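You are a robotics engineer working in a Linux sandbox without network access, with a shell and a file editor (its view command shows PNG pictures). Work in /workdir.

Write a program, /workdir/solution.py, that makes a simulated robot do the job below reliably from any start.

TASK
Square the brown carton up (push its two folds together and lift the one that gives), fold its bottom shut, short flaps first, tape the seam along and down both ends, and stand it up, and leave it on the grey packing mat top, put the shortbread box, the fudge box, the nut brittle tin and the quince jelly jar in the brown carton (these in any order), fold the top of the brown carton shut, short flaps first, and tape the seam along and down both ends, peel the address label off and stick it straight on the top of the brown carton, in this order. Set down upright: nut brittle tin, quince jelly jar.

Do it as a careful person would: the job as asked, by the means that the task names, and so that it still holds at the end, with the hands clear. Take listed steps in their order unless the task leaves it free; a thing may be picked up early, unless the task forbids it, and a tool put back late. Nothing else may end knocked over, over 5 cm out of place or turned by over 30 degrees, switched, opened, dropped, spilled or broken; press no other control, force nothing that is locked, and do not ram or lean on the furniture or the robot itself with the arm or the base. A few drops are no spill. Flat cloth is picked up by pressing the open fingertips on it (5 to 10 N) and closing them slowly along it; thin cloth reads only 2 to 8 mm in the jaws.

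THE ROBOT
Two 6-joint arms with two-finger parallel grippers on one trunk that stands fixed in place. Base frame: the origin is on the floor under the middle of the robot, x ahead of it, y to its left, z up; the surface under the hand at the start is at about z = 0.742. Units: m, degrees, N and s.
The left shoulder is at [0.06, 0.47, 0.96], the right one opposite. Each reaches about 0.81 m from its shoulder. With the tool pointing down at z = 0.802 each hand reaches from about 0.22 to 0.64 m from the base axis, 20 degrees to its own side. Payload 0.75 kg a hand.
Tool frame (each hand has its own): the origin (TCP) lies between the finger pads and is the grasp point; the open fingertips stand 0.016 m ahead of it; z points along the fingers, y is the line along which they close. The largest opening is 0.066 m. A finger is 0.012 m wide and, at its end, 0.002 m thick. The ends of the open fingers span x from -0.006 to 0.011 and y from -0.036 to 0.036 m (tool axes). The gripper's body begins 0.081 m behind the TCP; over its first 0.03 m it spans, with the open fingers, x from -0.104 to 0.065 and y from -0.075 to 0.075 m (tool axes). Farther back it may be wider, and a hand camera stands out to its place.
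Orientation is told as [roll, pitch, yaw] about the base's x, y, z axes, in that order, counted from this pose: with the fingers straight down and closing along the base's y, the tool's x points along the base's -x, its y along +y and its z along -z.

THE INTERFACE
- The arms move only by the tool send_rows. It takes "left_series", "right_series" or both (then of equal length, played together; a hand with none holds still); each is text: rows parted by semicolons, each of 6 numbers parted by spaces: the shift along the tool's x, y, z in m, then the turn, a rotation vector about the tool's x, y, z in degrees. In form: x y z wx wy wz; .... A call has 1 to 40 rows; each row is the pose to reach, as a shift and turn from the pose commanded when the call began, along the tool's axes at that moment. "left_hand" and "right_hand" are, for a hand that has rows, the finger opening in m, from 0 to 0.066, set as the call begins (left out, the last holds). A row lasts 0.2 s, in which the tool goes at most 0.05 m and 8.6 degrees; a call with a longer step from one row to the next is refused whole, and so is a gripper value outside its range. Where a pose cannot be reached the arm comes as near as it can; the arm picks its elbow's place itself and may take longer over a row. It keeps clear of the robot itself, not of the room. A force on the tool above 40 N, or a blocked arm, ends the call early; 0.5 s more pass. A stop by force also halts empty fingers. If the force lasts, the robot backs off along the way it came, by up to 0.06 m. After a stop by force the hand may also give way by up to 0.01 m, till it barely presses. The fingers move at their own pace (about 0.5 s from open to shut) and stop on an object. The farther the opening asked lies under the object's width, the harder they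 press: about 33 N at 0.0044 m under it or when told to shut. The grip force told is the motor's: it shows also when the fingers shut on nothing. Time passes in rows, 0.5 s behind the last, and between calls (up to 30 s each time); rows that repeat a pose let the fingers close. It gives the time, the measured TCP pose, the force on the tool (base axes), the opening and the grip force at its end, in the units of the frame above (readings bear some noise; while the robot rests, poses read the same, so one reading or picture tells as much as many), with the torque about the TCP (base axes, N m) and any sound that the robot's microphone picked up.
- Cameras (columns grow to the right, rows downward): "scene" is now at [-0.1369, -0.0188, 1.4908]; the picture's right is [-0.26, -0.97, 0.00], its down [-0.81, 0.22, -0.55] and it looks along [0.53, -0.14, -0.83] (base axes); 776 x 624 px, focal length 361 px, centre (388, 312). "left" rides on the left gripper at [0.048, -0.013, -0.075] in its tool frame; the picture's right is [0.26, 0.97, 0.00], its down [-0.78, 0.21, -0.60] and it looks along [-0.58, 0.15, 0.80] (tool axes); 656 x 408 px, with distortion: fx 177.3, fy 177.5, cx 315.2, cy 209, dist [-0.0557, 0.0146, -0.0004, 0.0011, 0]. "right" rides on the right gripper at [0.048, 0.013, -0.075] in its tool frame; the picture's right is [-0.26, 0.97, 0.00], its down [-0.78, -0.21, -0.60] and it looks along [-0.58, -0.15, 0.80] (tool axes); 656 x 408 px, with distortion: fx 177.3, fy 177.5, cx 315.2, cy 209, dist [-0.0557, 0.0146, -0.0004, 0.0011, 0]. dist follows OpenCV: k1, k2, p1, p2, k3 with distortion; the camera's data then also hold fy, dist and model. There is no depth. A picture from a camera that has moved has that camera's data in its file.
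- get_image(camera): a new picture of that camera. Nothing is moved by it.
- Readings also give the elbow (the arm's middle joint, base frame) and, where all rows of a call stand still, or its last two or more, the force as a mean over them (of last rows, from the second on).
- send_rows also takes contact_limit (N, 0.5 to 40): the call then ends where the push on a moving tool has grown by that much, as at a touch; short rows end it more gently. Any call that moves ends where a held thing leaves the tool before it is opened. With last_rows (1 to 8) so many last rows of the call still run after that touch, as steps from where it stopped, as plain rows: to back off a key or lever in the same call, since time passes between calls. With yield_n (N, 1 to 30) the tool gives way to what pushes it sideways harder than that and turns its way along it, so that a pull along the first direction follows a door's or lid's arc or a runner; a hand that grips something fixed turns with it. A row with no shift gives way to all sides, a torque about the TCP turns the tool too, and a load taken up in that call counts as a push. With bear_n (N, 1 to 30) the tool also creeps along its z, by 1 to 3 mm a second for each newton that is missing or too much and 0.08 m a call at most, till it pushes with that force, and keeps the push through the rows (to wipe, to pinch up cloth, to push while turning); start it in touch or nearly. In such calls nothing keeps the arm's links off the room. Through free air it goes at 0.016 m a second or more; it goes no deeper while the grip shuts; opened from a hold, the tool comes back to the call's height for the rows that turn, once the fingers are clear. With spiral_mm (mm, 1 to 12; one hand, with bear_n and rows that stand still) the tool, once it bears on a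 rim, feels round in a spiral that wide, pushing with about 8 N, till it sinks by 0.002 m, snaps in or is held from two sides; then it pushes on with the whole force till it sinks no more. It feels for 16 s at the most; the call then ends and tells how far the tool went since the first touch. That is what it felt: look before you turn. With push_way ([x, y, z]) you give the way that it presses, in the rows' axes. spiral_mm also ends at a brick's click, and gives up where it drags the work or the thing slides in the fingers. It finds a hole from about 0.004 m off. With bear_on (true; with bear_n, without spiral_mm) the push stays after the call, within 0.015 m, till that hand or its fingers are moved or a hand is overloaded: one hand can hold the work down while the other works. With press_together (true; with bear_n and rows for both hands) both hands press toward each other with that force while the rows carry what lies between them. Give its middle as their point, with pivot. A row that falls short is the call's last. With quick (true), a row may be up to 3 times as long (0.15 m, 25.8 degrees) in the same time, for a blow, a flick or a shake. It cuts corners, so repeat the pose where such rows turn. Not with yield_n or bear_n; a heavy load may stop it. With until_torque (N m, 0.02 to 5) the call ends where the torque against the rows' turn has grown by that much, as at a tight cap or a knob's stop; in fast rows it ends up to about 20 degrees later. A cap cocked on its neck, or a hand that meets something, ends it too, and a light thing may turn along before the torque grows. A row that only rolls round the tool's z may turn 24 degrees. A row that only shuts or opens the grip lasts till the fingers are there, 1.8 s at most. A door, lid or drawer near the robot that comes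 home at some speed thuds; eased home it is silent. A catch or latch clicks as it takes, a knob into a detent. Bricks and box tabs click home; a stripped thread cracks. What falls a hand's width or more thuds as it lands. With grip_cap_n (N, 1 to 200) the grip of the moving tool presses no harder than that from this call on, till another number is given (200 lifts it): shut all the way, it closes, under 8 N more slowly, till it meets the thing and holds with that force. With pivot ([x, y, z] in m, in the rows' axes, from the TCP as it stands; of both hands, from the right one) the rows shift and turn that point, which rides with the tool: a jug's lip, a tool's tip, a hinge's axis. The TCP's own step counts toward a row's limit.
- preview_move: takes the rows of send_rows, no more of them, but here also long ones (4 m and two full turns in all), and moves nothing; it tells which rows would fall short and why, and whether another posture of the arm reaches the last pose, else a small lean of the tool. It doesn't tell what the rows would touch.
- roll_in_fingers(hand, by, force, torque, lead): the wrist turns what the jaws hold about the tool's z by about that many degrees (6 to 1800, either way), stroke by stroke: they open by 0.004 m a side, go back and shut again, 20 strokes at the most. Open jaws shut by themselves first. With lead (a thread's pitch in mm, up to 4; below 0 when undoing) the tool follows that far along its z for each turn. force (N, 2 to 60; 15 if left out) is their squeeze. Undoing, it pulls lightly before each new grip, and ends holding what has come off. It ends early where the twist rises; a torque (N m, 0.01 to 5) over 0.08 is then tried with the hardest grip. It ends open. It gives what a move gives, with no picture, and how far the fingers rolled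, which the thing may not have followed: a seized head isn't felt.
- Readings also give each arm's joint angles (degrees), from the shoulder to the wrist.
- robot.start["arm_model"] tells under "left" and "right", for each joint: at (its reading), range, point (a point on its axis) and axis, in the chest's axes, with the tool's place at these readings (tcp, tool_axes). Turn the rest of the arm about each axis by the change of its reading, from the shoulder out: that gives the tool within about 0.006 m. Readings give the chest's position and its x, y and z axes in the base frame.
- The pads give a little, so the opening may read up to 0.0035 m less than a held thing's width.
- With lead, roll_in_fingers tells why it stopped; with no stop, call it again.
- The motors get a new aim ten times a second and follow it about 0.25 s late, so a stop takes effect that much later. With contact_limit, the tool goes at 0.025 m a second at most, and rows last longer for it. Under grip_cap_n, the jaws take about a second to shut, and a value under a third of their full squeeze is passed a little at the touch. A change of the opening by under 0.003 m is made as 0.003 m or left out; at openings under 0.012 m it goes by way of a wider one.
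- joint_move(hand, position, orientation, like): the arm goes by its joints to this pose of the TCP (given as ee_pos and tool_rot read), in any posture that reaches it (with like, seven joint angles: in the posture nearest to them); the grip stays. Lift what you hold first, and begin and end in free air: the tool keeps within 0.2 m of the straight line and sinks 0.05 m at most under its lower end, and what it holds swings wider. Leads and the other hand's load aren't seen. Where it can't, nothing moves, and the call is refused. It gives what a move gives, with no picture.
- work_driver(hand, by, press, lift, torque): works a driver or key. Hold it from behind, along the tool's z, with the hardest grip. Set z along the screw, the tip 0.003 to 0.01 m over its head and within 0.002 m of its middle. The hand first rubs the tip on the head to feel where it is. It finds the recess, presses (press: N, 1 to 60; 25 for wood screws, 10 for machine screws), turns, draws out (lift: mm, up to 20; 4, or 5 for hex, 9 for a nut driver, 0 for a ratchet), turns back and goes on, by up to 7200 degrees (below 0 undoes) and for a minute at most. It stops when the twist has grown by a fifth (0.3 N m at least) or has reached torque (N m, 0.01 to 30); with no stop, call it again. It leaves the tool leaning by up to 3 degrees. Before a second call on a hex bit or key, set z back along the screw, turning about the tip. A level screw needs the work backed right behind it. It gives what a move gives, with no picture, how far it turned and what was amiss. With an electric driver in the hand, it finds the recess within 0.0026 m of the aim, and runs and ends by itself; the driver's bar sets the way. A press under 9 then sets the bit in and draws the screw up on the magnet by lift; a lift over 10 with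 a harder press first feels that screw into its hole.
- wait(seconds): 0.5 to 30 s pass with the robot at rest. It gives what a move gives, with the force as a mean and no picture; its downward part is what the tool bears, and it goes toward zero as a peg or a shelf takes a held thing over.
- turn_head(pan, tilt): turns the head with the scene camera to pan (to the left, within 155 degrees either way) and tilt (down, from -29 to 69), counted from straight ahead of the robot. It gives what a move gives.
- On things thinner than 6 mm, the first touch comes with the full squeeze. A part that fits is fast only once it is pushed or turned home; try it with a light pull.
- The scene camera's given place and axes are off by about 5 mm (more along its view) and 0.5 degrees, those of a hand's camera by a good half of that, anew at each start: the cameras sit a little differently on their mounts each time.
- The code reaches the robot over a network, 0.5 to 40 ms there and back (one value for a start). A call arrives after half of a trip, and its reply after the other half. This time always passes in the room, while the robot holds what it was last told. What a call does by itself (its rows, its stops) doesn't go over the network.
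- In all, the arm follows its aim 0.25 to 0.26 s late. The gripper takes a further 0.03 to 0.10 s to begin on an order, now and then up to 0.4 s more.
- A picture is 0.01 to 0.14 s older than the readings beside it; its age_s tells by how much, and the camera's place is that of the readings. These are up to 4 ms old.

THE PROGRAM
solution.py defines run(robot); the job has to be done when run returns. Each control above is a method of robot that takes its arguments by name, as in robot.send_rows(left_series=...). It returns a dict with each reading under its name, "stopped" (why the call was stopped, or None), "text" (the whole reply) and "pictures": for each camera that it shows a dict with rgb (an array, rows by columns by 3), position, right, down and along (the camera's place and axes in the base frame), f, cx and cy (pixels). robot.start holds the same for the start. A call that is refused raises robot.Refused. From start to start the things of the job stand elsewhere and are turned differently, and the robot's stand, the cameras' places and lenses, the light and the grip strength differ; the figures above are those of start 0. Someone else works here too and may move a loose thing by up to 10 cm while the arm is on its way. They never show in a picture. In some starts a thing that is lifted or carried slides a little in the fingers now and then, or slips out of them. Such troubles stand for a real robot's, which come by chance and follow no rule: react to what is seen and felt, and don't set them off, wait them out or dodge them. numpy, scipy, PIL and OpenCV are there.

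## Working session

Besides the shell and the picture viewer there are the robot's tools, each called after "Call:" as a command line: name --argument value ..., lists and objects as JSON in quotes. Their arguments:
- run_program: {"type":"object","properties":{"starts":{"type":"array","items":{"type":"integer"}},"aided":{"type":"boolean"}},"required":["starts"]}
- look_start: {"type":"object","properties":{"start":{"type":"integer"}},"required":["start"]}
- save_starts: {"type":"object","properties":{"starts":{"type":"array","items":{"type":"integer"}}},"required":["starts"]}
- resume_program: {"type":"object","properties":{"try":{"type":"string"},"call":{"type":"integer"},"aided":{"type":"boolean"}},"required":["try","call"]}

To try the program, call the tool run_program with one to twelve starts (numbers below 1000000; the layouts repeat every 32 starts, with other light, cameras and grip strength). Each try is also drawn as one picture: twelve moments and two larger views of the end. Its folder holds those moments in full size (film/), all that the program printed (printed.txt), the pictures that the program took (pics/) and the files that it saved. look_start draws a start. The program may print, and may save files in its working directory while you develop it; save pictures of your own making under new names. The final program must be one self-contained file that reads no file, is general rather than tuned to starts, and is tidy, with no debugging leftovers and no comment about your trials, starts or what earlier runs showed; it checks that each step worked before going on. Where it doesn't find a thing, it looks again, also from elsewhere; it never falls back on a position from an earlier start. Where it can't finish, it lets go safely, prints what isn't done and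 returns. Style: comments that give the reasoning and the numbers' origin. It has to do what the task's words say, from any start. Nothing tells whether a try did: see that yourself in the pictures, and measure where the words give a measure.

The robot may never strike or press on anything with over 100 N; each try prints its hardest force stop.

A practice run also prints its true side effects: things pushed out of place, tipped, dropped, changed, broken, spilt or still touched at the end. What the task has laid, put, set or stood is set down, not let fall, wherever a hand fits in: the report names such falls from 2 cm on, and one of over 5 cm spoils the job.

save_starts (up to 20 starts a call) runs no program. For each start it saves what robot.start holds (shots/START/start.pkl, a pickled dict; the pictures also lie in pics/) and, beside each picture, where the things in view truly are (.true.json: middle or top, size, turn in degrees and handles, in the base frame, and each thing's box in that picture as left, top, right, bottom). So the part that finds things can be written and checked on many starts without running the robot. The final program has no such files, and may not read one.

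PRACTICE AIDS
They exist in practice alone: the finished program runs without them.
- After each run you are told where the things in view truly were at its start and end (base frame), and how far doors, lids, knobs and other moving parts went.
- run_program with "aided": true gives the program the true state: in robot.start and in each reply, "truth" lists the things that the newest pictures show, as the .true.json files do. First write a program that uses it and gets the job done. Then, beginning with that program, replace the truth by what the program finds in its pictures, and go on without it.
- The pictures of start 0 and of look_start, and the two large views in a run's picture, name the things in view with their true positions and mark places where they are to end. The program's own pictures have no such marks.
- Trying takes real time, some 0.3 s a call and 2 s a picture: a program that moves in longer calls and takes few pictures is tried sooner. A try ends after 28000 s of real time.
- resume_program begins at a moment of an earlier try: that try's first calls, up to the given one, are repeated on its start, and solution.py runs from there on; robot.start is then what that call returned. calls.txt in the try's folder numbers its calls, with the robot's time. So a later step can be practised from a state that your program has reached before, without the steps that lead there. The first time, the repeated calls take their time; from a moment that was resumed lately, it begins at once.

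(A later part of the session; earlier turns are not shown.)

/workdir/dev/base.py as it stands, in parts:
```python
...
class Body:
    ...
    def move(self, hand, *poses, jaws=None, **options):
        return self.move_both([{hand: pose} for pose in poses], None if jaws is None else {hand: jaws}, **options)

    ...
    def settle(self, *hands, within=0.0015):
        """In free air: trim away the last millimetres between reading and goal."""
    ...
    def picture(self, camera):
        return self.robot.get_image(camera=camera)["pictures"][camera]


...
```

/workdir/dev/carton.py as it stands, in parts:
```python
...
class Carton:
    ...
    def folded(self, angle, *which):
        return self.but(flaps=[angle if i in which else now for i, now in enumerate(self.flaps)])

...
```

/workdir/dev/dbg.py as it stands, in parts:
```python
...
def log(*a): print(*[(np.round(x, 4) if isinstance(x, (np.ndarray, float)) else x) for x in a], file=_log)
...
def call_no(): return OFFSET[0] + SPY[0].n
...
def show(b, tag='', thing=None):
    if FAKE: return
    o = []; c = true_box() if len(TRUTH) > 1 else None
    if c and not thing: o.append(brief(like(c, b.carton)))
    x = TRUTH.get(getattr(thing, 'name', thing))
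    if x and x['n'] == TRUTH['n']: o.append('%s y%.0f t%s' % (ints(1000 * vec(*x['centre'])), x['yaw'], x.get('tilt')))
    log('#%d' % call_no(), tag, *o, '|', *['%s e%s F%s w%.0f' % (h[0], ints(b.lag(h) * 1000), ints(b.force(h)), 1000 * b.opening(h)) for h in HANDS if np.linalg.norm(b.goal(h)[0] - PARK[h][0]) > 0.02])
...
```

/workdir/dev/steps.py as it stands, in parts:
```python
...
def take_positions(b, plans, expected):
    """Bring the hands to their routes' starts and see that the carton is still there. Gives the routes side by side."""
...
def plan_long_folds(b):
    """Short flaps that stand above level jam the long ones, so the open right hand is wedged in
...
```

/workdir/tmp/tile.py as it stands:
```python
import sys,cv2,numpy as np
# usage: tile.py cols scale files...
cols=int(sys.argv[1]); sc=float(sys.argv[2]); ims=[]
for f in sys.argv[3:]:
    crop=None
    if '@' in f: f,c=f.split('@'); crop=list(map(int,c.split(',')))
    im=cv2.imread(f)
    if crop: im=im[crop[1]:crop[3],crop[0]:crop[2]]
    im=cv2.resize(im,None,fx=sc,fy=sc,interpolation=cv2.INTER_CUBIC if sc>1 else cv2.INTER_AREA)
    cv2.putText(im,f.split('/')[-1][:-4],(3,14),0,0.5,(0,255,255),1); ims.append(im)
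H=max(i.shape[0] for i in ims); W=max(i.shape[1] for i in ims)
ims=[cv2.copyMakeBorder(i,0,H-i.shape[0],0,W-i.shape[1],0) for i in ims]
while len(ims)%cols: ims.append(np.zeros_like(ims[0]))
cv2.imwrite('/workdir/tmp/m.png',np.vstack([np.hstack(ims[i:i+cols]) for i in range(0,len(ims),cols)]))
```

```bash
cd /workdir; for s in 1 3; do ./lg $s 'MARK 2' 30 170; done
```

```text
== runs/070_start1
=== MARK 2 square the carton up call 81 t 106 real 175
PLACE room 13 nr 36 c[480 -190 745] yaw-110 zt90 sk0 f[0 0 0 0 0 0 0 0]
r drag_the_carton room 18 [15, 0, 0] [25 25 91 3 50 -10] 
#83 SEE c[515 -242 745] yaw-95 zt90 sk0 f[0 0 0 0 0 0 0 0] shown .25 err[6 -1 -3 1 -2] f[0 0 0 0]
#85 dragged c[490 -201 748] yaw-98 zt90 sk2 f[0 0 0 0 0 0 0 0] | r e[6 -7 8] F[1 -2 5] w66
#88 SEE c[493 -200 745] yaw-97 zt90 sk0 f[0 0 0 0 0 0 0 0] shown .26 err[5 -1 -3 1 -2] f[-0 0 0 0]
PLACE room 5 nr 0 c[493 -200 745] yaw-97 zt90 sk0 f[0 0 0 0 0 0 0 0]
r lift_the_fold room 17 [58, 62] [-12 8 137 91 49 133] 
l pin_the_ledge room 5 [-10, 45] [74 52 58 -48 53 -9] 
#90 SEE c[492 -200 745] yaw-97 zt90 sk0 f[0 0 0 0 0 0 0 0] shown .21 err[5 -1 -3 1 -2] f[-0 0 0 0]
-.5 -.8 .2 -.0 -.6 .2 .5 -1.3 -.5 mat .7374 ledge .0044
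#108 pin c[495 -202 748] yaw-103 zt90 sk2 f[-0 0 0 0 0 0 0 0] | l e[-2 -0 5] F[-5 12 19] w0
#109 SEE c[502 -204 745] yaw-102 zt90 sk0 f[0 0 0 0 0 0 0 0] shown .22 err[5 -2 -3 1 -2] f[0 0 0 -0]
r lift_the_fold room 17 [58, 62] [-12 7 139 93 48 132] 
#117 under .7410 c[497 -202 749] yaw-103 zt90 sk3 f[-0 0 0 0 0 0 0 0] | l e[-2 -0 5] F[-2 5 16] w0 r e[6 -7 2] F[-2 -4 -1] w60
#118 th10 c[497 -201 760] yaw-103 zt90 sk11 f[-0 0 0 0 0 0 0 0] | l e[-2 -1 5] F[-3 7 17] w0 r e[4 -2 3] F[-1 -1 -5] w60
#119 th20 c[497 -198 773] yaw-103 zt91 sk19 f[-0 0 0 0 0 0 0 0] | l e[-2 -1 5] F[-3 8 17] w0 r e[3 -2 1] F[-0 -0 -7] w60
#120 th40 c[500 -186 794] yaw-103 zt90 sk39 f[-0 0 0 0 0 0 0 0] | l e[-2 -1 5] F[-3 6 16] w0 r e[3 -5 1] F[1 -1 -6] w60
#121 SEE c[503 -187 793] yaw-103 zt90 sk40 f[0 0 0 0 0 0 0 0] shown .25 err[2 -1 -0 -0 1] f[0 0 0 -0]
#122 th90 c[513 -131 820] yaw-103 zt90 sk88 f[-0 0 0 0 0 0 0 0] | l e[-1 -1 5] F[-2 5 16] w0 r e[5 -5 3] F[-3 -3 4] w60
#123 th140 c[527 -73 798] yaw-101 zt90 sk135 f[-0 0 0 0 0 0 0 0] | l e[2 0 5] F[-0 2 16] w0 r e[8 -7 9] F[-9 -9 12] w59
#124 held c[528 -71 798] yaw-101 zt90 sk135 f[-0 0 0 0 0 0 0 0] | l e[3 1 5] F[0 3 16] w0 r e[9 -6 9] F[-8 -8 11] w59
#125 back c[518 -123 820] yaw-101 zt90 sk90 f[-0 0 0 0 0 0 0 0] | l e[3 0 5] F[-0 4 17] w0 r e[0 0 0] F[0 0 2] w60
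#131 SEE c[520 -126 820] yaw-102 zt90 sk90 f[0 0 0 0 0 0 0 0] shown .24 err[2 -1 0 -1 1] f[0 0 0 -0]
=== MARK 3 stand it bottom up call 132 t 181 real 288
PLACE room 7 nr 0 c[460 -130 867] yaw-95 zt0 sk90 f[0 0 0 0 0 0 0 0]
r carry_the_carton room 11 [2, 25, 1, 20] [69 13 125 -105 53 56] 
#134 SEE c[525 -113 818] yaw-102 zt90 sk78 f[0 0 0 0 0 0 0 0] shown .20 err[6 12 -2 -0 -11] f[0 0 0 -0]
STUCK 134 stand it bottom up the carton is not where it was
#140 SEE c[520 -126 820] yaw-102 zt90 sk90 f[0 0 0 0 0 0 0 0] shown .24 err[2 -1 0 -1 1] f[0 0 0 -0]
== runs/070_start3
=== MARK 2 square the carton up call 61 t 81 real 138
PLACE room 8 nr 2 c[480 -130 748] yaw-102 zt90 sk2 f[0 0 0 0 0 0 0 0]
r drag_the_carton room 22 [15, 0, 0] [41 30 82 2 54 -8] 
#63 SEE c[460 -107 748] yaw-90 zt90 sk2 f[0 0 0 0 0 0 0 0] shown .26 err[3 -1 -0 -0 0] f[0 0 0 0]
#65 dragged c[467 -113 748] yaw-95 zt90 sk2 f[0 0 0 0 0 0 0 0] | r e[-11 18 6] F[-3 4 9] w66
#68 SEE c[473 -122 748] yaw-96 zt90 sk2 f[0 0 0 0 0 0 0 0] shown .27 err[2 -0 -0 -0 0] f[-0 0 0 0]
PLACE room 7 nr 0 c[473 -122 748] yaw-96 zt90 sk2 f[0 0 0 0 0 0 0 0]
r lift_the_fold room 8 [58, 48] [11 2 146 -46 -31 -63] 
l pin_the_ledge room 7 [0, 45] [76 41 78 -53 56 9] 
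#70 SEE c[473 -124 745] yaw-96 zt90 sk0 f[0 0 0 0 0 0 0 0] shown .19 err[2 -2 -3 -0 -2] f[-0 0 0 0]
2.6 -.5 -.2 .0 -.2 -.5 -.0 -.2 .7 mat .7388 ledge .0027
#87 pin c[481 -128 748] yaw-100 zt90 sk2 f[-0 0 0 0 0 0 0 0] | l e[-3 -1 3] F[-5 9 18] w0
#88 SEE c[480 -124 749] yaw-101 zt90 sk3 f[0 0 0 0 0 0 0 0] shown .21 err[1 0 1 -1 1] f[0 0 0 0]
r lift_the_fold room 7 [58, 55] [9 2 146 123 35 122] 
#96 under .7415 c[483 -127 748] yaw-100 zt90 sk2 f[-0 0 0 0 0 0 0 0] | l e[-2 -2 3] F[-1 4 17] w0 r e[6 -11 0] F[-5 -8 5] w60
#97 th10 c[484 -126 757] yaw-100 zt90 sk9 f[-0 0 0 0 0 0 0 0] | l e[-2 -2 3] F[-3 7 18] w0 r e[7 -12 0] F[3 -6 -6] w60
#98 th20 c[485 -123 769] yaw-100 zt90 sk19 f[-0 0 0 0 0 0 0 0] | l e[-2 -2 3] F[-3 6 17] w0 r e[7 -12 0] F[3 -6 -6] w60
#99 th40 c[487 -110 794] yaw-100 zt91 sk40 f[-0 0 0 0 0 0 0 0] | l e[-2 -2 3] F[-3 5 17] w0 r e[4 -4 0] F[-2 -2 -5] w60
#100 SEE c[486 -108 793] yaw-100 zt90 sk40 f[0 0 0 0 0 0 0 0] shown .24 err[2 -1 -1 -1 0] f[0 0 0 0]
#101 th90 c[497 -54 820] yaw-100 zt90 sk89 f[-0 0 0 0 0 0 0 0] | l e[-2 -2 3] F[-2 4 17] w0 r e[4 -3 2] F[-5 -4 3] w60
#102 th140 c[509 7 798] yaw-97 zt90 sk135 f[-0 0 0 0 0 0 0 0] | l e[3 1 3] F[-0 2 15] w0 r e[8 -5 8] F[-9 -12 12] w58
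#103 held c[509 8 798] yaw-97 zt90 sk135 f[-0 0 0 0 0 0 0 0] | l e[4 1 3] F[1 4 16] w0 r e[9 -5 8] F[-7 -10 11] w59
#104 back c[503 -44 820] yaw-97 zt90 sk90 f[-0 0 0 1 0 0 0 0] | l e[4 0 3] F[-1 3 17] w0 r e[0 1 1] F[4 1 -3] w60
jump left 1 .003 .008
#110 SEE c[503 -50 820] yaw-98 zt90 sk96 f[0 0 0 0 0 0 0 0] shown .22 err[2 -8 -0 -1 5] f[0 0 0 -1]
=== MARK 3 stand it bottom up call 111 t 156 real 259
PLACE room 7 nr 0 c[460 -130 867] yaw-95 zt0 sk96 f[0 0 0 0 0 0 0 0]
r carry_the_carton room 11 [2, 25, 1, 20] [74 19 114 -100 53 50] 
#113 SEE c[509 -28 818] yaw-95 zt90 sk78 f[0 0 0 0 0 0 0 0] shown .19 err[8 15 -2 2 -12] f[0 0 0 -1]
STUCK 113 stand it bottom up the carton is not where it was
```

```bash
cd /workdir; ./lg 14 'pin c' 42 170; ./lg 10 'pin c' 14 170
```

```text
== runs/070_start14
#84 pin c[484 -71 748] yaw-103 zt90 sk2 f[0 0 0 0 -0 0 0 0] | l e[-3 -2 3] F[-7 9 20] w0
#85 SEE c[487 -71 748] yaw-104 zt90 sk2 f[0 0 0 0 0 0 0 0] shown .26 err[2 -1 -0 -0 0] f[0 0 0 -0]
r lift_the_fold room 10 [58, 55] [24 4 143 -33 -28 -69] 
#93 under .7405 c[486 -71 748] yaw-103 zt90 sk2 f[-0 0 0 0 -0 0 0 0] | l e[-2 -3 3] F[-5 4 18] w0 r e[4 -10 -1] F[-12 -13 13] w60
#94 th10 c[487 -70 756] yaw-103 zt90 sk8 f[-0 0 0 0 -0 0 0 0] | l e[-1 -3 3] F[-6 8 19] w0 r e[6 -11 -3] F[3 -3 -6] w60
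#95 th20 c[488 -67 768] yaw-103 zt90 sk18 f[-0 0 0 0 -0 0 0 0] | l e[-1 -3 3] F[-4 6 19] w0 r e[6 -12 -3] F[1 -4 -4] w60
#96 th40 c[492 -53 794] yaw-103 zt90 sk40 f[-0 0 0 0 -0 0 0 0] | l e[-1 -3 3] F[-5 7 19] w0 r e[4 -3 1] F[-1 -2 -5] w60
#97 SEE c[493 -54 793] yaw-102 zt90 sk40 f[0 0 0 0 0 0 0 0] shown .25 err[0 -1 -0 -0 0] f[0 0 0 -0]
#98 th90 c[505 2 820] yaw-102 zt90 sk89 f[-0 0 0 0 -0 0 0 0] | l e[-0 -3 3] F[-4 6 18] w0 r e[5 -4 1] F[-3 -5 2] w60
#99 th140 c[520 58 800] yaw-101 zt88 sk135 f[-5 0 0 1 2 0 0 0] | l e[2 -3 3] F[0 1 14] w0 r e[10 -10 11] F[-18 -24 18] w59
#100 held c[521 59 801] yaw-100 zt87 sk135 f[-7 0 0 1 3 0 0 0] | l e[3 -3 4] F[-0 2 15] w0 r e[12 -9 12] F[-15 -20 17] w59
#101 back c[509 8 820] yaw-101 zt90 sk90 f[0 0 0 1 -1 0 0 0] | l e[3 -3 4] F[-1 2 16] w0 r e[-1 -0 1] F[4 3 -4] w60
jump left 1 .004 .009
#107 SEE c[510 7 820] yaw-100 zt90 sk89 f[0 0 0 0 0 0 0 0] shown .25 err[2 -0 1 1 -1] f[0 0 0 -1]
=== MARK 3 stand it bottom up call 108 t 148 real 252
PLACE room 7 nr 0 c[460 -130 867] yaw-95 zt0 sk89 f[0 0 0 0 0 0 0 0]
r carry_the_carton room 13 [2, 25, 1, 20] [76 29 97 -93 55 41] 
#110 SEE c[509 7 820] yaw-101 zt90 sk89 f[0 0 0 0 0 0 0 0] shown .22 err[1 -1 -0 0 -1] f[-0 0 0 -1]
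#111 astride c[508 8 820] yaw-101 zt90 sk90 f[0 0 0 1 -1 0 0 0] | r e[2 -1 -0] F[-2 -4 2] w50
#112 grip c[505 8 825] yaw-101 zt86 sk89 f[0 0 -12 1 -1 0 0 0] | r e[4 -1 4] F[1 2 -3] w3
#113 over c[460 -124 879] yaw-95 zt177 sk98 f[0 0 -1 0 -2 0 0 1] | r e[2 -1 -2] F[-10 -6 -3] w2
#114 down c[460 -122 870] yaw-95 zt179 sk97 f[0 0 -1 0 0 0 0 1] | r e[0 0 1] F[10 4 3] w2
#118 SEE c[464 -124 867] yaw-95 zt0 sk83 f[-1 -1 2 2 0 0 0 0] shown .28 err[3 -1 -1 -0 0] f[-2 -1 2 0]
=== MARK 4 fold the bottom's short flaps call 119 t 168 real 282
PLACE room 7 nr 0 c[464 -124 867] yaw-95 zt0 sk83 f[-1 -1 2 2 0 0 0 0]
l fold_a_short_flap room 7 [40, 0, 180] [30 38 49 53 78 103] 
r fold_a_short_flap room 7 [40, 0, 180] [2 -0 107 58 70 84] 
#122 SEE c[464 -124 867] yaw-95 zt0 sk83 f[-1 -1 2 2 0 0 0 0] shown .29 err[3 -1 -1 -0 0] f[-2 -1 1 0]
#123 beside c[460 -123 868] yaw-95 zt0 sk83 f[0 0 0 1 -1 0 0 0] | l e[-1 -1 -1] F[-8 4 -1] w40 r e[-0 1 0] F[-1 -1 2] w40
#124 half c[463 -125 868] yaw-29 zt0 sk43 f[-1 1 -1 1 -1 0 0 0] | l e[-3 -2 5] F[-8 8 4] w40 r e[2 -1 4] F[-6 -4 6] w40
#125 over c[456 -108 868] yaw-30 zt0 sk63 f[1 -0 -1 1 -1 0 1 0] | l e[18 18 7] F[3 -2 1] w40 r e[6 -12 -2] F[0 -1 -0] w40
#130 SEE c[431 -154 867] yaw-86 zt0 sk83 f[-3 1 22 -1 0 0 0 0] shown .10 err[-2 -33 -1 -75 20] f[-4 1 23 -2]
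#131 SEE c[436 -123 867] yaw-12 zt0 sk64 f[1 2 -1 -1 0 0 0 0] shown .26 err[3 -2 -1 -0 1] f[-0 2 0 -2]
STUCK 131 fold the bottom's short flaps a short flap still stands open
#133 SEE c[436 -123 867] yaw-12 zt0 sk64 f[0 2 -1 -1 0 0 0 0] shown .26 err[3 -2 -1 -1 1] f[-1 2 0 -2]
#134 thing nut brittle tin [402 209 0] score 1.10 err[1 -0 0]
#134 thing quince jelly jar [436 300 0] score .96 err[1 -0 0]
#134 thing fudge box [286 201 89] score .88 err[1 0 -0]
#134 thing shortbread box [326 301 -2] score .81 err[1 0 0]
#134 thing label feeder [557 251 -1] score .96 err[1 0 0]
#134 thing tape gun [463 -349 6] score .86 err[-2 2 1]
PLACE room 8 nr 1 c[460 -100 867] yaw-90 zt0 sk64 f[0 2 -1 -1 0 0 0 0]
== runs/070_start10
#85 pin c[488 -255 748] yaw-116 zt90 sk2 f[0 0 0 0 -1 0 0 0] | l e[-7 -2 3] F[-5 9 15] w0
#86 SEE c[488 -255 748] yaw-116 zt90 sk2 f[0 0 0 0 0 0 0 0] shown .25 err[2 -1 -1 -0 0] f[0 0 0 -0]
r lift_the_fold room 13 [58, 62] [-16 -5 156 106 44 124] 
#94 under .7410 c[490 -254 751] yaw-116 zt90 sk4 f[0 0 0 1 -0 0 0 0] | l e[-6 -2 3] F[-2 4 13] w0 r e[5 -5 1] F[-2 -1 -5] w60
#95 th10 c[491 -253 759] yaw-116 zt90 sk10 f[0 0 0 1 -0 0 0 0] | l e[-6 -2 3] F[-3 3 14] w0 r e[3 -3 1] F[3 -2 -7] w60
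#96 th20 c[492 -250 771] yaw-116 zt90 sk20 f[-0 0 0 0 -0 0 0 0] | l e[-6 -2 3] F[-2 4 13] w0 r e[2 -2 -1] F[0 -2 -7] w60
#97 th40 c[499 -238 793] yaw-116 zt90 sk40 f[-0 0 0 0 -0 0 0 0] | l e[-6 -2 3] F[-1 2 12] w0 r e[4 -3 -0] F[-3 -1 -5] w60
#98 SEE c[495 -237 794] yaw-115 zt90 sk40 f[0 0 0 0 0 0 0 0] shown .23 err[-1 0 0 1 1] f[0 0 0 -0]
#99 th90 c[523 -186 820] yaw-116 zt90 sk90 f[0 0 0 0 -0 0 0 0] | l e[-6 -2 3] F[-2 3 13] w0 r e[5 -4 3] F[-4 -2 3] w60
STOP 100 stopped in row 10 (right hand): the force on the tool passed its limit at 44 N (the readings are from after th
STUCK 100 square the carton up stopped in row 10 (right hand): the force on the tool passed its limit at 44 N (the readings are from after the stop); the commanded pose i
#110 SEE c[525 -189 820] yaw-115 zt90 sk90 f[0 0 0 0 0 0 0 0] shown .24 err[2 -3 -0 1 1] f[0 0 1 -0]
#111 thing nut brittle tin [425 3 0] score 1.04 err[-0 0 0]
#111 thing quince jelly jar [425 104 0] score 1.04 err[-0 -1 0]
```

```bash
cd /workdir; ./lg 0 'th140' 62 170
```

```text
== runs/070_start0
#94 th140 c[519 -53 798] yaw-97 zt90 sk135 f[-0 0 0 2 -0 0 0 0] | l e[2 -0 4] F[1 1 15] w0 r e[10 -7 9] F[-9 -10 12] w59
#95 held c[520 -52 798] yaw-96 zt90 sk135 f[-0 0 0 2 -0 0 0 0] | l e[3 -0 4] F[0 3 16] w0 r e[11 -6 9] F[-6 -8 12] w59
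#96 back c[514 -104 820] yaw-96 zt90 sk90 f[-0 0 0 1 -1 0 0 0] | l e[2 -0 4] F[-0 4 16] w0 r e[1 0 1] F[1 0 3] w60
jump left 1 .000 .005
#102 SEE c[514 -106 820] yaw-96 zt90 sk90 f[0 0 0 0 0 0 0 0] shown .26 err[2 -0 -0 0 -0] f[0 0 0 -1]
=== MARK 3 stand it bottom up call 103 t 142 real 239
PLACE room 7 nr 0 c[460 -130 867] yaw-95 zt0 sk90 f[0 0 0 0 0 0 0 0]
r carry_the_carton room 10 [2, 25, 1, 20] [68 11 128 -111 50 58] 
#105 SEE c[513 -106 820] yaw-96 zt90 sk90 f[0 0 0 0 0 0 0 0] shown .23 err[1 -0 -0 0 -0] f[0 0 0 -1]
#106 astride c[513 -104 820] yaw-97 zt90 sk90 f[0 0 0 1 -1 0 0 0] | r e[1 1 1] F[-2 -4 2] w50
#107 grip c[508 -104 825] yaw-97 zt86 sk89 f[0 0 -11 1 -1 0 0 0] | r e[3 1 5] F[1 2 -4] w3
#108 over c[459 -129 878] yaw-94 zt177 sk93 f[0 0 -1 0 -2 0 0 1] | r e[1 -1 -2] F[-8 -6 -4] w3
#109 down c[461 -128 869] yaw-94 zt1 sk87 f[0 0 -0 1 -1 0 0 0] | r e[-0 0 1] F[9 5 2] w3
#113 SEE c[464 -131 867] yaw-97 zt0 sk90 f[-3 0 0 7 0 0 0 0] shown .24 err[5 -0 -1 -3 3] f[-3 0 0 5]
=== MARK 4 fold the bottom's short flaps call 114 t 163 real 273
PLACE room 7 nr 0 c[464 -131 867] yaw-97 zt0 sk90 f[-3 0 0 7 0 0 0 0]
l fold_a_short_flap room 7 [40, 0, 180] [31 36 52 52 72 106] 
r fold_a_short_flap room 7 [40, 0, 180] [0 2 104 57 75 81] 
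#117 SEE c[464 -131 867] yaw-97 zt0 sk90 f[-3 0 -0 7 0 0 0 0] shown .24 err[4 -0 -1 -3 3] f[-3 0 -0 5]
#118 beside c[461 -130 868] yaw-94 zt0 sk87 f[0 0 -0 1 -1 0 0 0] | l e[-2 -1 -0] F[-6 6 -0] w40 r e[-0 0 0] F[0 -0 2] w40
#119 half c[459 -130 868] yaw-94 zt0 sk87 f[-0 66 -1 58 -1 0 0 0] | l e[9 6 5] F[-4 6 6] w40 r e[3 -3 1] F[-3 -3 6] w40
#120 over c[455 -129 868] yaw-94 zt0 sk87 f[-1 120 -1 121 -1 0 0 0] | l e[-3 -5 11] F[8 -16 6] w40 r e[1 7 10] F[3 6 19] w40
#125 SEE c[462 -130 867] yaw-95 zt0 sk88 f[-3 71 4 75 0 0 0 0] shown .31 err[4 -0 -1 -1 1] f[-2 1 6 -46]
=== MARK 5 shut and tape the bottom call 126 t 188 real 311
#129 recheck tape gun [460 -452 5] score .30 err[-4 0 0]
#132 grip c[458 -128 868] yaw-94 zt0 sk88 f[-1 70 -1 121 -1 0 0 0] | r e[1 -0 0] F[-2 -0 3] w22
PLACE room 5 nr 2 c[450 -110 867] yaw-28 zt0 sk88 f[-3 71 4 75 0 0 0 0]
r carry_the_carton room 22 [0, 0, 1, 0] [48 23 56 -2 100 143] 
#138 SEE c[462 -130 867] yaw-94 zt0 sk88 f[-1 71 4 75 0 0 0 0] shown .32 err[4 -0 -1 -1 1] f[-1 1 6 5]
#139 astride c[459 -128 868] yaw-94 zt0 sk88 f[-1 70 -1 70 2 0 0 0] | r e[-1 1 -0] F[0 0 2] w50
#140 grip c[461 -128 868] yaw-94 zt0 sk88 f[-2 70 -1 70 1 0 0 0] | r e[-1 1 -2] F[2 3 6] w2
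#141 over c[453 -104 882] yaw-27 zt5 sk88 f[-2 70 -1 70 1 0 0 0] | r e[-1 1 -2] F[-4 -3 -3] w2
#142 down c[452 -108 868] yaw-27 zt0 sk88 f[-2 70 -1 70 1 0 0 0] | r e[0 -0 -1] F[-5 -3 -3] w2
#146 SEE c[453 -111 867] yaw-26 zt0 sk86 f[-3 68 -1 27 0 0 0 0] shown .24 err[2 -0 -1 1 -1] f[-2 -1 0 -43]
l fold_a_long_flap room 15 [20, 55, 180] [32 43 38 50 74 112] 
r fold_a_long_flap room 22 [0, 55, 180] [18 -16 123 58 44 101] 
l hold_both_flaps room 13 [35, 50, 0] [58 27 72 6 31 -8] 
r hold_both_short_flaps room 5 [14, 180] [39 19 68 6 80 155] 
#149 SEE c[455 -109 867] yaw-28 zt0 sk87 f[-3 69 1 27 0 0 0 0] shown .25 err[4 1 -1 -1 -0] f[-2 -1 2 -43]
#153 wedge c[455 -107 868] yaw-27 zt0 sk87 f[-2 96 -1 91 -2 0 0 0] | l e[-1 -2 -1] F[-6 4 0] w0 r e[2 3 12] F[2 0 19] w59
#154 left c[453 -110 868] yaw-27 zt0 sk88 f[2 100 14 93 1 0 0 0] | l e[37 31 -7] F[6 9 5] w0 r e[0 -0 8] F[-5 -6 17] w59
#156 left c[350 -308 868] yaw-29 zt0 sk88 f[1 69 1 69 1 0 1 0] | l e[-2 4 -18] F[2 -2 2] w0 r e[-0 0 4] F[-0 -0 -2] w40
STOP 158 stopped in row 4 (right hand): the force on the tool passed its limit at 47 N (the readings are from after the
STUCK 158 shut and tape the bottom stopped in row 4 (right hand): the force on the tool passed its limit at 47 N (the readings are from after the stop); the commanded pos
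jump left 1 .005 .010
#168 SEE c[388 -214 867] yaw2 zt0 sk56 f[4 68 -12 23 0 0 0 0] shown .08 err[33 83 -1 30 -32] f[4 -1 -13 -47]
#169 SEE c[370 -252 867] yaw-5 zt0 sk64 f[-2 40 -4 28 0 0 0 0] shown .15 err[14 46 -1 24 -24] f[-2 -29 -5 -42]
#172 SEE c[371 -254 867] yaw-6 zt0 sk65 f[-6 41 -2 26 0 0 0 0] shown .14 err[16 43 -1 23 -23] f[-6 -28 -3 -43]
#173 thing nut brittle tin [399 96 0] score .96 err[2 1 0]
#173 thing quince jelly jar [452 229 0] score .90 err[4 0 0]
#173 thing fudge box [306 105 4] score .95 err[3 2 0]
#173 thing shortbread box [320 209 125] score .51 err[3 2 -0]
#173 thing label feeder [557 147 -0] score .92 err[2 -1 -0]
#173 thing tape gun [449 -436 29] score .26 err[-16 16 8]
#176 thing tape gun [457 -448 23] score .33 err[-7 4 2]
#179 thing tape gun [461 -452 21] score .36 err[-4 0 0]
#180 thing tape gun [454 -440 27] score .29 err[-11 12 6]
#183 thing tape gun [459 -451 22] score .35 err[-6 1 1]
#186 thing tape gun [460 -452 21] score .36 err[-4 -0 -0]
STUCK 186 shut and tape the bottom the tape gun is not to be seen
#188 SEE c[356 -297 867] yaw-29 zt0 sk88 f[-2 68 8 28 0 0 0 0] shown .25 err[1 0 -1 -1 -0] f[-2 -1 7 -42]
#189 thing nut brittle tin [399 95 0] score .88 err[2 0 0]
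```

```bash
cd /workdir; ./lg 10 'MARK 3' 62 170 | grep -v ' thing '
```

```text
== runs/070_start10
=== MARK 3 stand it bottom up call 112 t 144 real 243
PLACE room 5 nr 3 c[460 -160 867] yaw-95 zt0 sk90 f[0 0 0 0 0 0 0 0]
r carry_the_carton room 15 [2, 15, 1, 20] [71 20 111 -81 70 43] 
#114 SEE c[525 -188 820] yaw-115 zt90 sk90 f[0 0 0 0 0 0 0 0] shown .20 err[2 -2 0 0 1] f[0 0 1 -3]
#115 astride c[525 -186 820] yaw-116 zt90 sk89 f[0 0 -1 3 -0 -1 0 0] | r e[4 1 -0] F[-3 -4 3] w50
#116 grip c[520 -182 826] yaw-116 zt86 sk89 f[0 0 -10 3 -0 -1 0 0] | r e[6 4 4] F[2 3 -4] w3
#117 over c[462 -162 886] yaw-95 zt177 sk93 f[0 -1 -0 0 -2 0 -1 3] | r e[-1 -1 -0] F[-10 -5 -5] w2
#118 down c[466 -162 873] yaw-95 zt2 sk87 f[-1 0 -1 3 -0 -1 0 0] | r e[0 -2 0] F[11 5 2] w2
#122 SEE c[470 -162 867] yaw-94 zt0 sk90 f[-2 -2 5 0 0 0 0 0] shown .24 err[4 2 -1 0 4] f[-1 -2 6 -3]
=== MARK 4 fold the bottom's short flaps call 123 t 164 real 275
PLACE room 7 nr 10 c[460 -160 867] yaw-90 zt0 sk90 f[-2 -2 5 0 0 0 0 0]
l fold_a_short_flap room 3 [40, 12, 180] [37 27 67 48 52 116] <- obst8 pt[.02 .08 -.08] at 13/19
r fold_a_short_flap room 9 [40, 12, 180] [-5 15 86 54 93 74] 
#126 SEE c[470 -162 867] yaw-94 zt0 sk90 f[-2 -3 5 0 0 0 0 0] shown .24 err[5 2 -1 0 4] f[-1 -3 6 -3]
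#127 beside c[468 -164 868] yaw-94 zt0 sk86 f[-1 0 -1 3 -0 -1 0 0] | l e[-1 -0 -3] F[-5 5 -1] w40 r e[-1 0 -0] F[0 -1 1] w40
#128 half c[470 -164 868] yaw-86 zt0 sk86 f[-1 64 -2 57 -0 -1 0 0] | l e[10 8 5] F[-4 8 4] w40 r e[3 -4 2] F[-5 -3 6] w40
#129 over c[467 -162 868] yaw-85 zt0 sk88 f[-1 120 -1 121 -0 -1 0 0] | l e[-3 -4 10] F[9 -16 5] w40 r e[-1 9 10] F[2 9 21] w40
#134 SEE c[470 -162 867] yaw-85 zt0 sk90 f[-2 69 -0 77 0 0 0 0] shown .25 err[4 1 -1 -1 2] f[-1 -0 1 -44]
=== MARK 5 shut and tape the bottom call 135 t 189 real 318
PLACE room 5 nr 28 c[450 -170 867] yaw-28 zt0 sk90 f[-2 69 -0 77 0 0 0 0]
r carry_the_carton room 25 [0, 0, 1, 0] [43 16 66 -2 96 128] 
#137 SEE c[470 -162 867] yaw-85 zt0 sk90 f[-2 69 1 77 0 0 0 0] shown .24 err[4 0 -1 0 0] f[-1 -0 2 7]
#138 astride c[468 -163 868] yaw-85 zt0 sk90 f[-1 70 -1 70 2 -1 0 0] | r e[-2 -1 2] F[1 1 2] w50
#139 grip c[472 -163 868] yaw-85 zt0 sk89 f[-1 70 -1 69 1 -1 0 0] | r e[-1 -1 -0] F[3 1 5] w2
#140 over c[454 -168 880] yaw-28 zt4 sk89 f[-2 70 -1 69 1 -1 0 0] | r e[-0 -1 -1] F[-4 -2 -1] w2
#141 down c[453 -170 868] yaw-28 zt0 sk89 f[-2 70 -1 69 1 -1 0 0] | r e[1 0 0] F[-5 -3 -2] w2
#145 SEE c[453 -171 867] yaw-27 zt0 sk89 f[-4 69 -2 71 0 0 0 0] shown .26 err[2 -1 -1 1 0] f[-3 -0 -1 1]
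l fold_a_long_flap room 15 [40, 55, 180] [42 35 53 -141 -48 -50] 
r fold_a_long_flap room 25 [0, 55, 180] [5 -18 125 61 55 92] 
l hold_both_flaps room 13 [35, 50, 0] [61 40 51 1 40 -1] 
r hold_both_short_flaps room 7 [14, 180] [32 12 79 7 78 148] 
#148 SEE c[453 -171 867] yaw-27 zt0 sk89 f[-4 69 -2 71 0 0 0 0] shown .26 err[2 -1 -1 1 0] f[-3 -0 -1 1]
#153 wedge c[456 -170 868] yaw-29 zt0 sk87 f[-2 98 -1 90 -2 -1 0 0] | l e[1 -3 -1] F[-1 2 1] w0 r e[1 3 12] F[1 0 17] w60
#154 left c[455 -173 868] yaw-29 zt0 sk88 f[0 101 22 92 1 -1 0 0] | l e[34 24 4] F[-1 12 6] w0 r e[0 -0 9] F[-3 -4 14] w60
#156 left c[361 -327 868] yaw-21 zt0 sk90 f[1 71 7 69 1 -1 1 0] | l e[-4 2 -15] F[-0 0 2] w0 r e[-2 -3 4] F[1 -0 -3] w40
jump right 2 .030 .042
#160 right c[381 -275 868] yaw-19 zt0 sk89 f[1 70 6 69 1 -1 1 0] | l e[-17 -3 -26] F[-7 7 1] w0 r e[1 2 0] F[-4 -3 1] w0
#161 right c[391 -251 868] yaw-19 zt0 sk90 f[7 70 2 69 1 -1 6 0] | l e[-18 -4 -26] F[-3 4 -0] w0 r e[1 5 12] F[-8 -3 16] w0
STOP 162 stopped in row 6 (right hand): the force on the tool passed its limit at 44 N (the readings are from after the
STUCK 162 shut and tape the bottom stopped in row 6 (right hand): the force on the tool passed its limit at 44 N (the readings are from after the stop); the commanded pos
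jump left 1 .002 .007
#172 SEE c[396 -236 867] yaw-19 zt0 sk91 f[2 69 4 25 0 0 0 0] shown .28 err[2 -2 -1 0 1] f[0 -1 -1 -45]
PLACE room 6 nr 28 c[450 -170 867] yaw-28 zt0 sk91 f[2 69 4 25 0 0 0 0]
r carry_the_carton room 26 [0, 0, 1, 0] [28 -0 88 -1 94 48] 
#175 SEE c[396 -236 867] yaw-19 zt0 sk91 f[2 69 4 25 0 0 0 0] shown .28 err[2 -2 -1 0 1] f[0 -1 0 -45]
#176 astride c[397 -235 868] yaw-19 zt0 sk90 f[1 70 4 69 -7 -1 6 0] | r e[-2 1 -0] F[-0 0 2] w50
#177 grip c[397 -236 868] yaw-19 zt0 sk90 f[1 70 4 69 -7 -1 6 0] | r e[-2 0 -2] F[-2 -1 -0] w2
#178 over c[452 -172 877] yaw-28 zt0 sk89 f[-2 70 4 69 -7 -1 6 0] | r e[-1 -0 -1] F[-4 -4 -1] w2
#179 down c[453 -172 869] yaw-28 zt1 sk89 f[1 70 4 69 -7 -1 6 0] | r e[-1 -0 0] F[-5 -4 -1] w2
#183 SEE c[451 -175 867] yaw-28 zt0 sk88 f[-1 69 2 22 0 0 0 0] shown .20 err[1 -2 -1 0 -0] f[-2 -1 -2 -47]
l fold_a_long_flap room 14 [40, 55, 180] [43 38 48 37 51 132] 
r fold_a_long_flap room 24 [0, 55, 180] [5 -19 125 59 54 95] 
l hold_both_flaps room 11 [35, 50, 0] [61 40 50 2 40 -3] 
r hold_both_short_flaps room 4 [22, 180] [30 6 88 13 67 145] 
#186 SEE c[453 -173 867] yaw-28 zt0 sk90 f[-5 69 5 21 0 0 0 0] shown .19 err[3 -0 -1 -1 1] f[-6 -1 0 -48]
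#190 wedge c[455 -173 868] yaw-29 zt2 sk89 f[-6 92 4 89 -15 -1 6 0] | l e[-1 -1 -1] F[-5 5 0] w0 r e[3 6 16] F[4 1 21] w57
```

```bash
cd /workdir; ./lg 10 '#190 wedge' 14 170 | grep -v ' thing '; cat > dev/x1.py <<'EOF'
def fold_long_flaps(b):
    plans = plan_long_folds(b)
    left, right, wedge = plans["left"].route, plans["right"].route, plans.get("wedge")
    take_positions(b, {"left": plans["left"], "right": wedge or plans["right"]}, b.carton.folded(45, 0, 2).folded(85, 1, 3))
    b.move("left", *left[1:3], jaws=0.0)
    b.move("right", wedge.route[1], jaws=0.066)
    b.settle("right")
    b.move("right", wedge.route[2], step=0.006); show(b, 'wedge'); log('CALL', call_no())
    for k in range(3, 8):
        b.move("left", left[k], step=0.008); show(b, 'left %d' % k)
        if k in (5, 7):
            for cam in ('left', 'right', 'scene'): cv2.imwrite('x%d_%s.png' % (k, cam), b.picture(cam)['rgb'][:, :, ::-1])
    raise SystemExit
EOF
./mk 99 x1
```

```text
== runs/070_start10
#190 wedge c[455 -173 868] yaw-29 zt2 sk89 f[-6 92 4 89 -15 -1 6 0] | l e[-1 -1 -1] F[-5 5 0] w0 r e[3 6 16] F[4 1 21] w57
#191 left c[456 -175 867] yaw-29 zt1 sk89 f[-7 91 45 89 -14 -1 6 0] | l e[20 12 9] F[-0 8 8] w0 r e[4 5 16] F[1 0 25] w57
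#193 left c[444 -187 868] yaw-29 zt0 sk89 f[0 89 81 89 -14 -1 -2 0] | l e[6 3 5] F[2 -1 10] w0 r e[-0 1 -0] F[1 0 -3] w40
jump right 2 .028 .033
#197 right c[458 -161 867] yaw-28 zt0 sk89 f[6 90 90 90 -14 -1 5 0] | l e[-12 -7 -3] F[-1 1 12] w0 r e[1 -1 -1] F[-5 -5 1] w0
#198 right c[473 -150 867] yaw-24 zt1 sk89 f[14 90 90 90 -14 -1 13 0] | l e[2 3 -4] F[-1 8 12] w0 r e[4 -11 -2] F[-7 -9 3] w0
#199 right c[487 -138 866] yaw-20 zt1 sk89 f[2 90 90 90 -7 -1 13 0] | l e[16 13 -5] F[3 -0 13] w0 r e[4 -15 -9] F[-2 -8 4] w0
#207 holding c[479 -122 868] yaw-18 zt1 sk88 f[-12 89 63 87 -6 -1 13 0] | l e[-6 -4 17] F[1 -1 20] w63 r e[-4 -3 -10] F[-2 -1 1] w0
#210 SEE c[475 -132 867] yaw-21 zt0 sk94 f[103 90 90 90 0 0 0 0] shown .20 err[-2 -12 -2 -5 7] f[115 1 26 3]
r tape_the_seam room -16 [36] [8 50 43 -69 -59 92] <- obst1 pt[.02 -.08 -.08] at 3/39
STUCK 210 shut and tape the bottom the right hand has no way to tape the seam
#216 SEE c[468 -111 867] yaw-20 zt0 sk90 f[-4 90 48 85 0 0 0 0] shown .24 err[-0 -2 -1 -0 2] f[-3 1 -16 0]
```

Call:
resume_program --try "070_start0" --call 126 --aided true

```text
start 0: the program ran to its end; ended at 237 s after 38 calls; force stops 0; side effects: parcel back bottom is still touched; parcel left bottom is still touched; parcel right bottom is still touched; parcel front bottom is still touched; picture: runs/071_start0/film.png
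truly, at the start (base frame, m): grey packing mat top top [0.41, -0.16, 0.741], turned -90.0 degrees; shortbread box middle [0.318, 0.209, 0.76], turned 125.0 degrees; brown carton inside top [0.365, -0.085, 0.82], turned -90.0 degrees; fudge box middle [0.305, 0.105, 0.758], turned 4.0 degrees; nut brittle tin middle [0.406, 0.071, 0.772], turned 165.0 degrees; quince jelly jar middle [0.45, 0.231, 0.769], turned -153.0 degrees; address label middle [0.53, 0.15, 0.815], turned -90.0 degrees; brown carton left bottom flap middle [0.325, -0.05, 0.75], turned to 0.0 degrees (shut 90.0, open 0.0); brown carton front bottom flap middle [0.321, -0.085, 0.743], turned to 0.0 degrees (shut 90.0, open 0.0); brown carton left wall middle [0.41, -0.05, 0.75], turned to 2.0 degrees (shut 90.0, open 0.0); brown carton back bottom flap middle [0.321, -0.235, 0.752], turned to 0.0 degrees (shut 90.0, open 0.0); brown carton back wall middle [0.41, -0.235, 0.752], turned to 178.0 degrees (shut 90.0, open 0.0); brown carton left top flap middle [0.495, -0.05, 0.75], turned to 0.0 degrees (shut 90.0, open 0.0); brown carton front top flap middle [0.499, -0.085, 0.743], turned to 0.0 degrees (shut 90.0, open 0.0); brown carton back top flap middle [0.499, -0.235, 0.752], turned to 0.0 degrees (shut 90.0, open 0.0); label feeder middle [0.556, 0.15, 0.777], turned -90.0 degrees
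truly, at the end (base frame, m): brown carton middle [0.418, -0.177, 0.868], turned -27.0 degrees; grey packing mat top top [0.41, -0.16, 0.741], turned -90.0 degrees; shortbread box middle [0.318, 0.209, 0.76], turned 125.0 degrees; brown carton inside top [0.452, -0.108, 0.913], turned -27.0 degrees; fudge box middle [0.305, 0.105, 0.758], turned 4.0 degrees; nut brittle tin middle [0.398, 0.097, 0.771], turned 171.0 degrees; quince jelly jar middle [0.45, 0.231, 0.769], turned -153.0 degrees; address label middle [0.53, 0.15, 0.815], turned -90.0 degrees; brown carton back bottom flap middle [0.489, -0.052, 0.956], turned to 15.0 degrees (shut 90.0, open 0.0); brown carton front bottom flap middle [0.415, -0.181, 0.956], turned to -7.2 degrees (shut 90.0, open 0.0); brown carton left bottom flap middle [0.389, -0.078, 0.915], turned to 89.0 degrees (shut 90.0, open 0.0); brown carton right bottom flap middle [0.522, -0.142, 0.913], turned to 92.1 degrees (shut 90.0, open 0.0); brown carton back wall middle [0.493, -0.043, 0.868], turned to 92.5 degrees (shut 90.0, open 0.0); brown carton left wall middle [0.356, -0.059, 0.868], turned to 87.4 degrees (shut 90.0, open 0.0); brown carton right wall middle [0.555, -0.16, 0.868], turned to 87.4 degrees (shut 90.0, open 0.0); brown carton front top flap middle [0.417, -0.178, 0.779], turned to -2.2 degrees (shut 90.0, open 0.0)
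truly, parts that move: brown carton left bottom flap turns from 90 (shut) to 0 (open) degrees: 0 at the start, 0 to 121 on the way, 89 at the end; brown carton front bottom flap turns from 90 (shut) to 0 (open) degrees: 0 at the start, -7.2 to 0.2 on the way, -7.2 at the end; brown carton left wall turns from 90 (shut) to 0 (open) degrees: 2 at the start, 2 to 135 on the way, 87.4 at the end; brown carton back bottom flap turns from 90 (shut) to 0 (open) degrees: 0 at the start, -11.5 to 15 on the way, 15 at the end; brown carton back wall turns from 90 (shut) to 0 (open) degrees: 178 at the start, 45 to 178 on the way, 92.5 at the end; brown carton left top flap turns from 90 (shut) to 0 (open) degrees: 0 at the start, 0 to 0 on the way, 0 at the end; brown carton front top flap turns from 90 (shut) to 0 (open) degrees: 0 at the start, -5.7 to 4.9 on the way, -2.2 at the end; brown carton back top flap turns from 90 (shut) to 0 (open) degrees: 0 at the start, -2.6 to 0.6 on the way, 0.6 at the end
```

```bash
cd /workdir; ./lg 0 'wedge' 14 170; python3 tmp/tile.py 2 1.2 runs/071_start0/x7_left.png runs/071_start0/x7_right.png runs/071_start0/x7_scene.png@200,120,620,420
```

```text
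== runs/071_start0
#153 wedge c[457 -105 867] yaw-27 zt0 sk87 f[-5 83 -2 81 -6 0 0 0] | l e[0 -1 -1] F[-5 4 0] w0 r e[6 8 28] F[-3 -1 25] w60
CALL 153
#154 left 3 c[458 -105 867] yaw-27 zt0 sk87 f[-5 84 -1 81 -6 0 0 0] | l e[4 3 -1] F[-5 5 -1] w0 r e[6 8 27] F[-3 -0 24] w60
#155 left 4 c[458 -105 867] yaw-27 zt0 sk87 f[-5 84 2 81 -6 0 0 0] | l e[11 8 -0] F[-5 9 0] w0 r e[6 8 27] F[-4 -2 25] w59
#156 left 5 c[457 -106 867] yaw-27 zt0 sk88 f[-6 84 6 82 -5 0 0 0] | l e[15 12 0] F[-4 11 1] w0 r e[6 7 27] F[-5 -3 24] w59
#160 left 6 c[456 -108 868] yaw-27 zt0 sk88 f[-7 91 11 88 -3 0 0 0] | l e[19 14 1] F[-4 9 -0] w0 r e[4 5 19] F[-2 -3 9] w58
#161 left 7 c[456 -110 868] yaw-27 zt0 sk87 f[-7 92 15 89 -2 0 0 0] | l e[22 18 1] F[-2 11 3] w0 r e[4 3 17] F[-3 -4 23] w58
```

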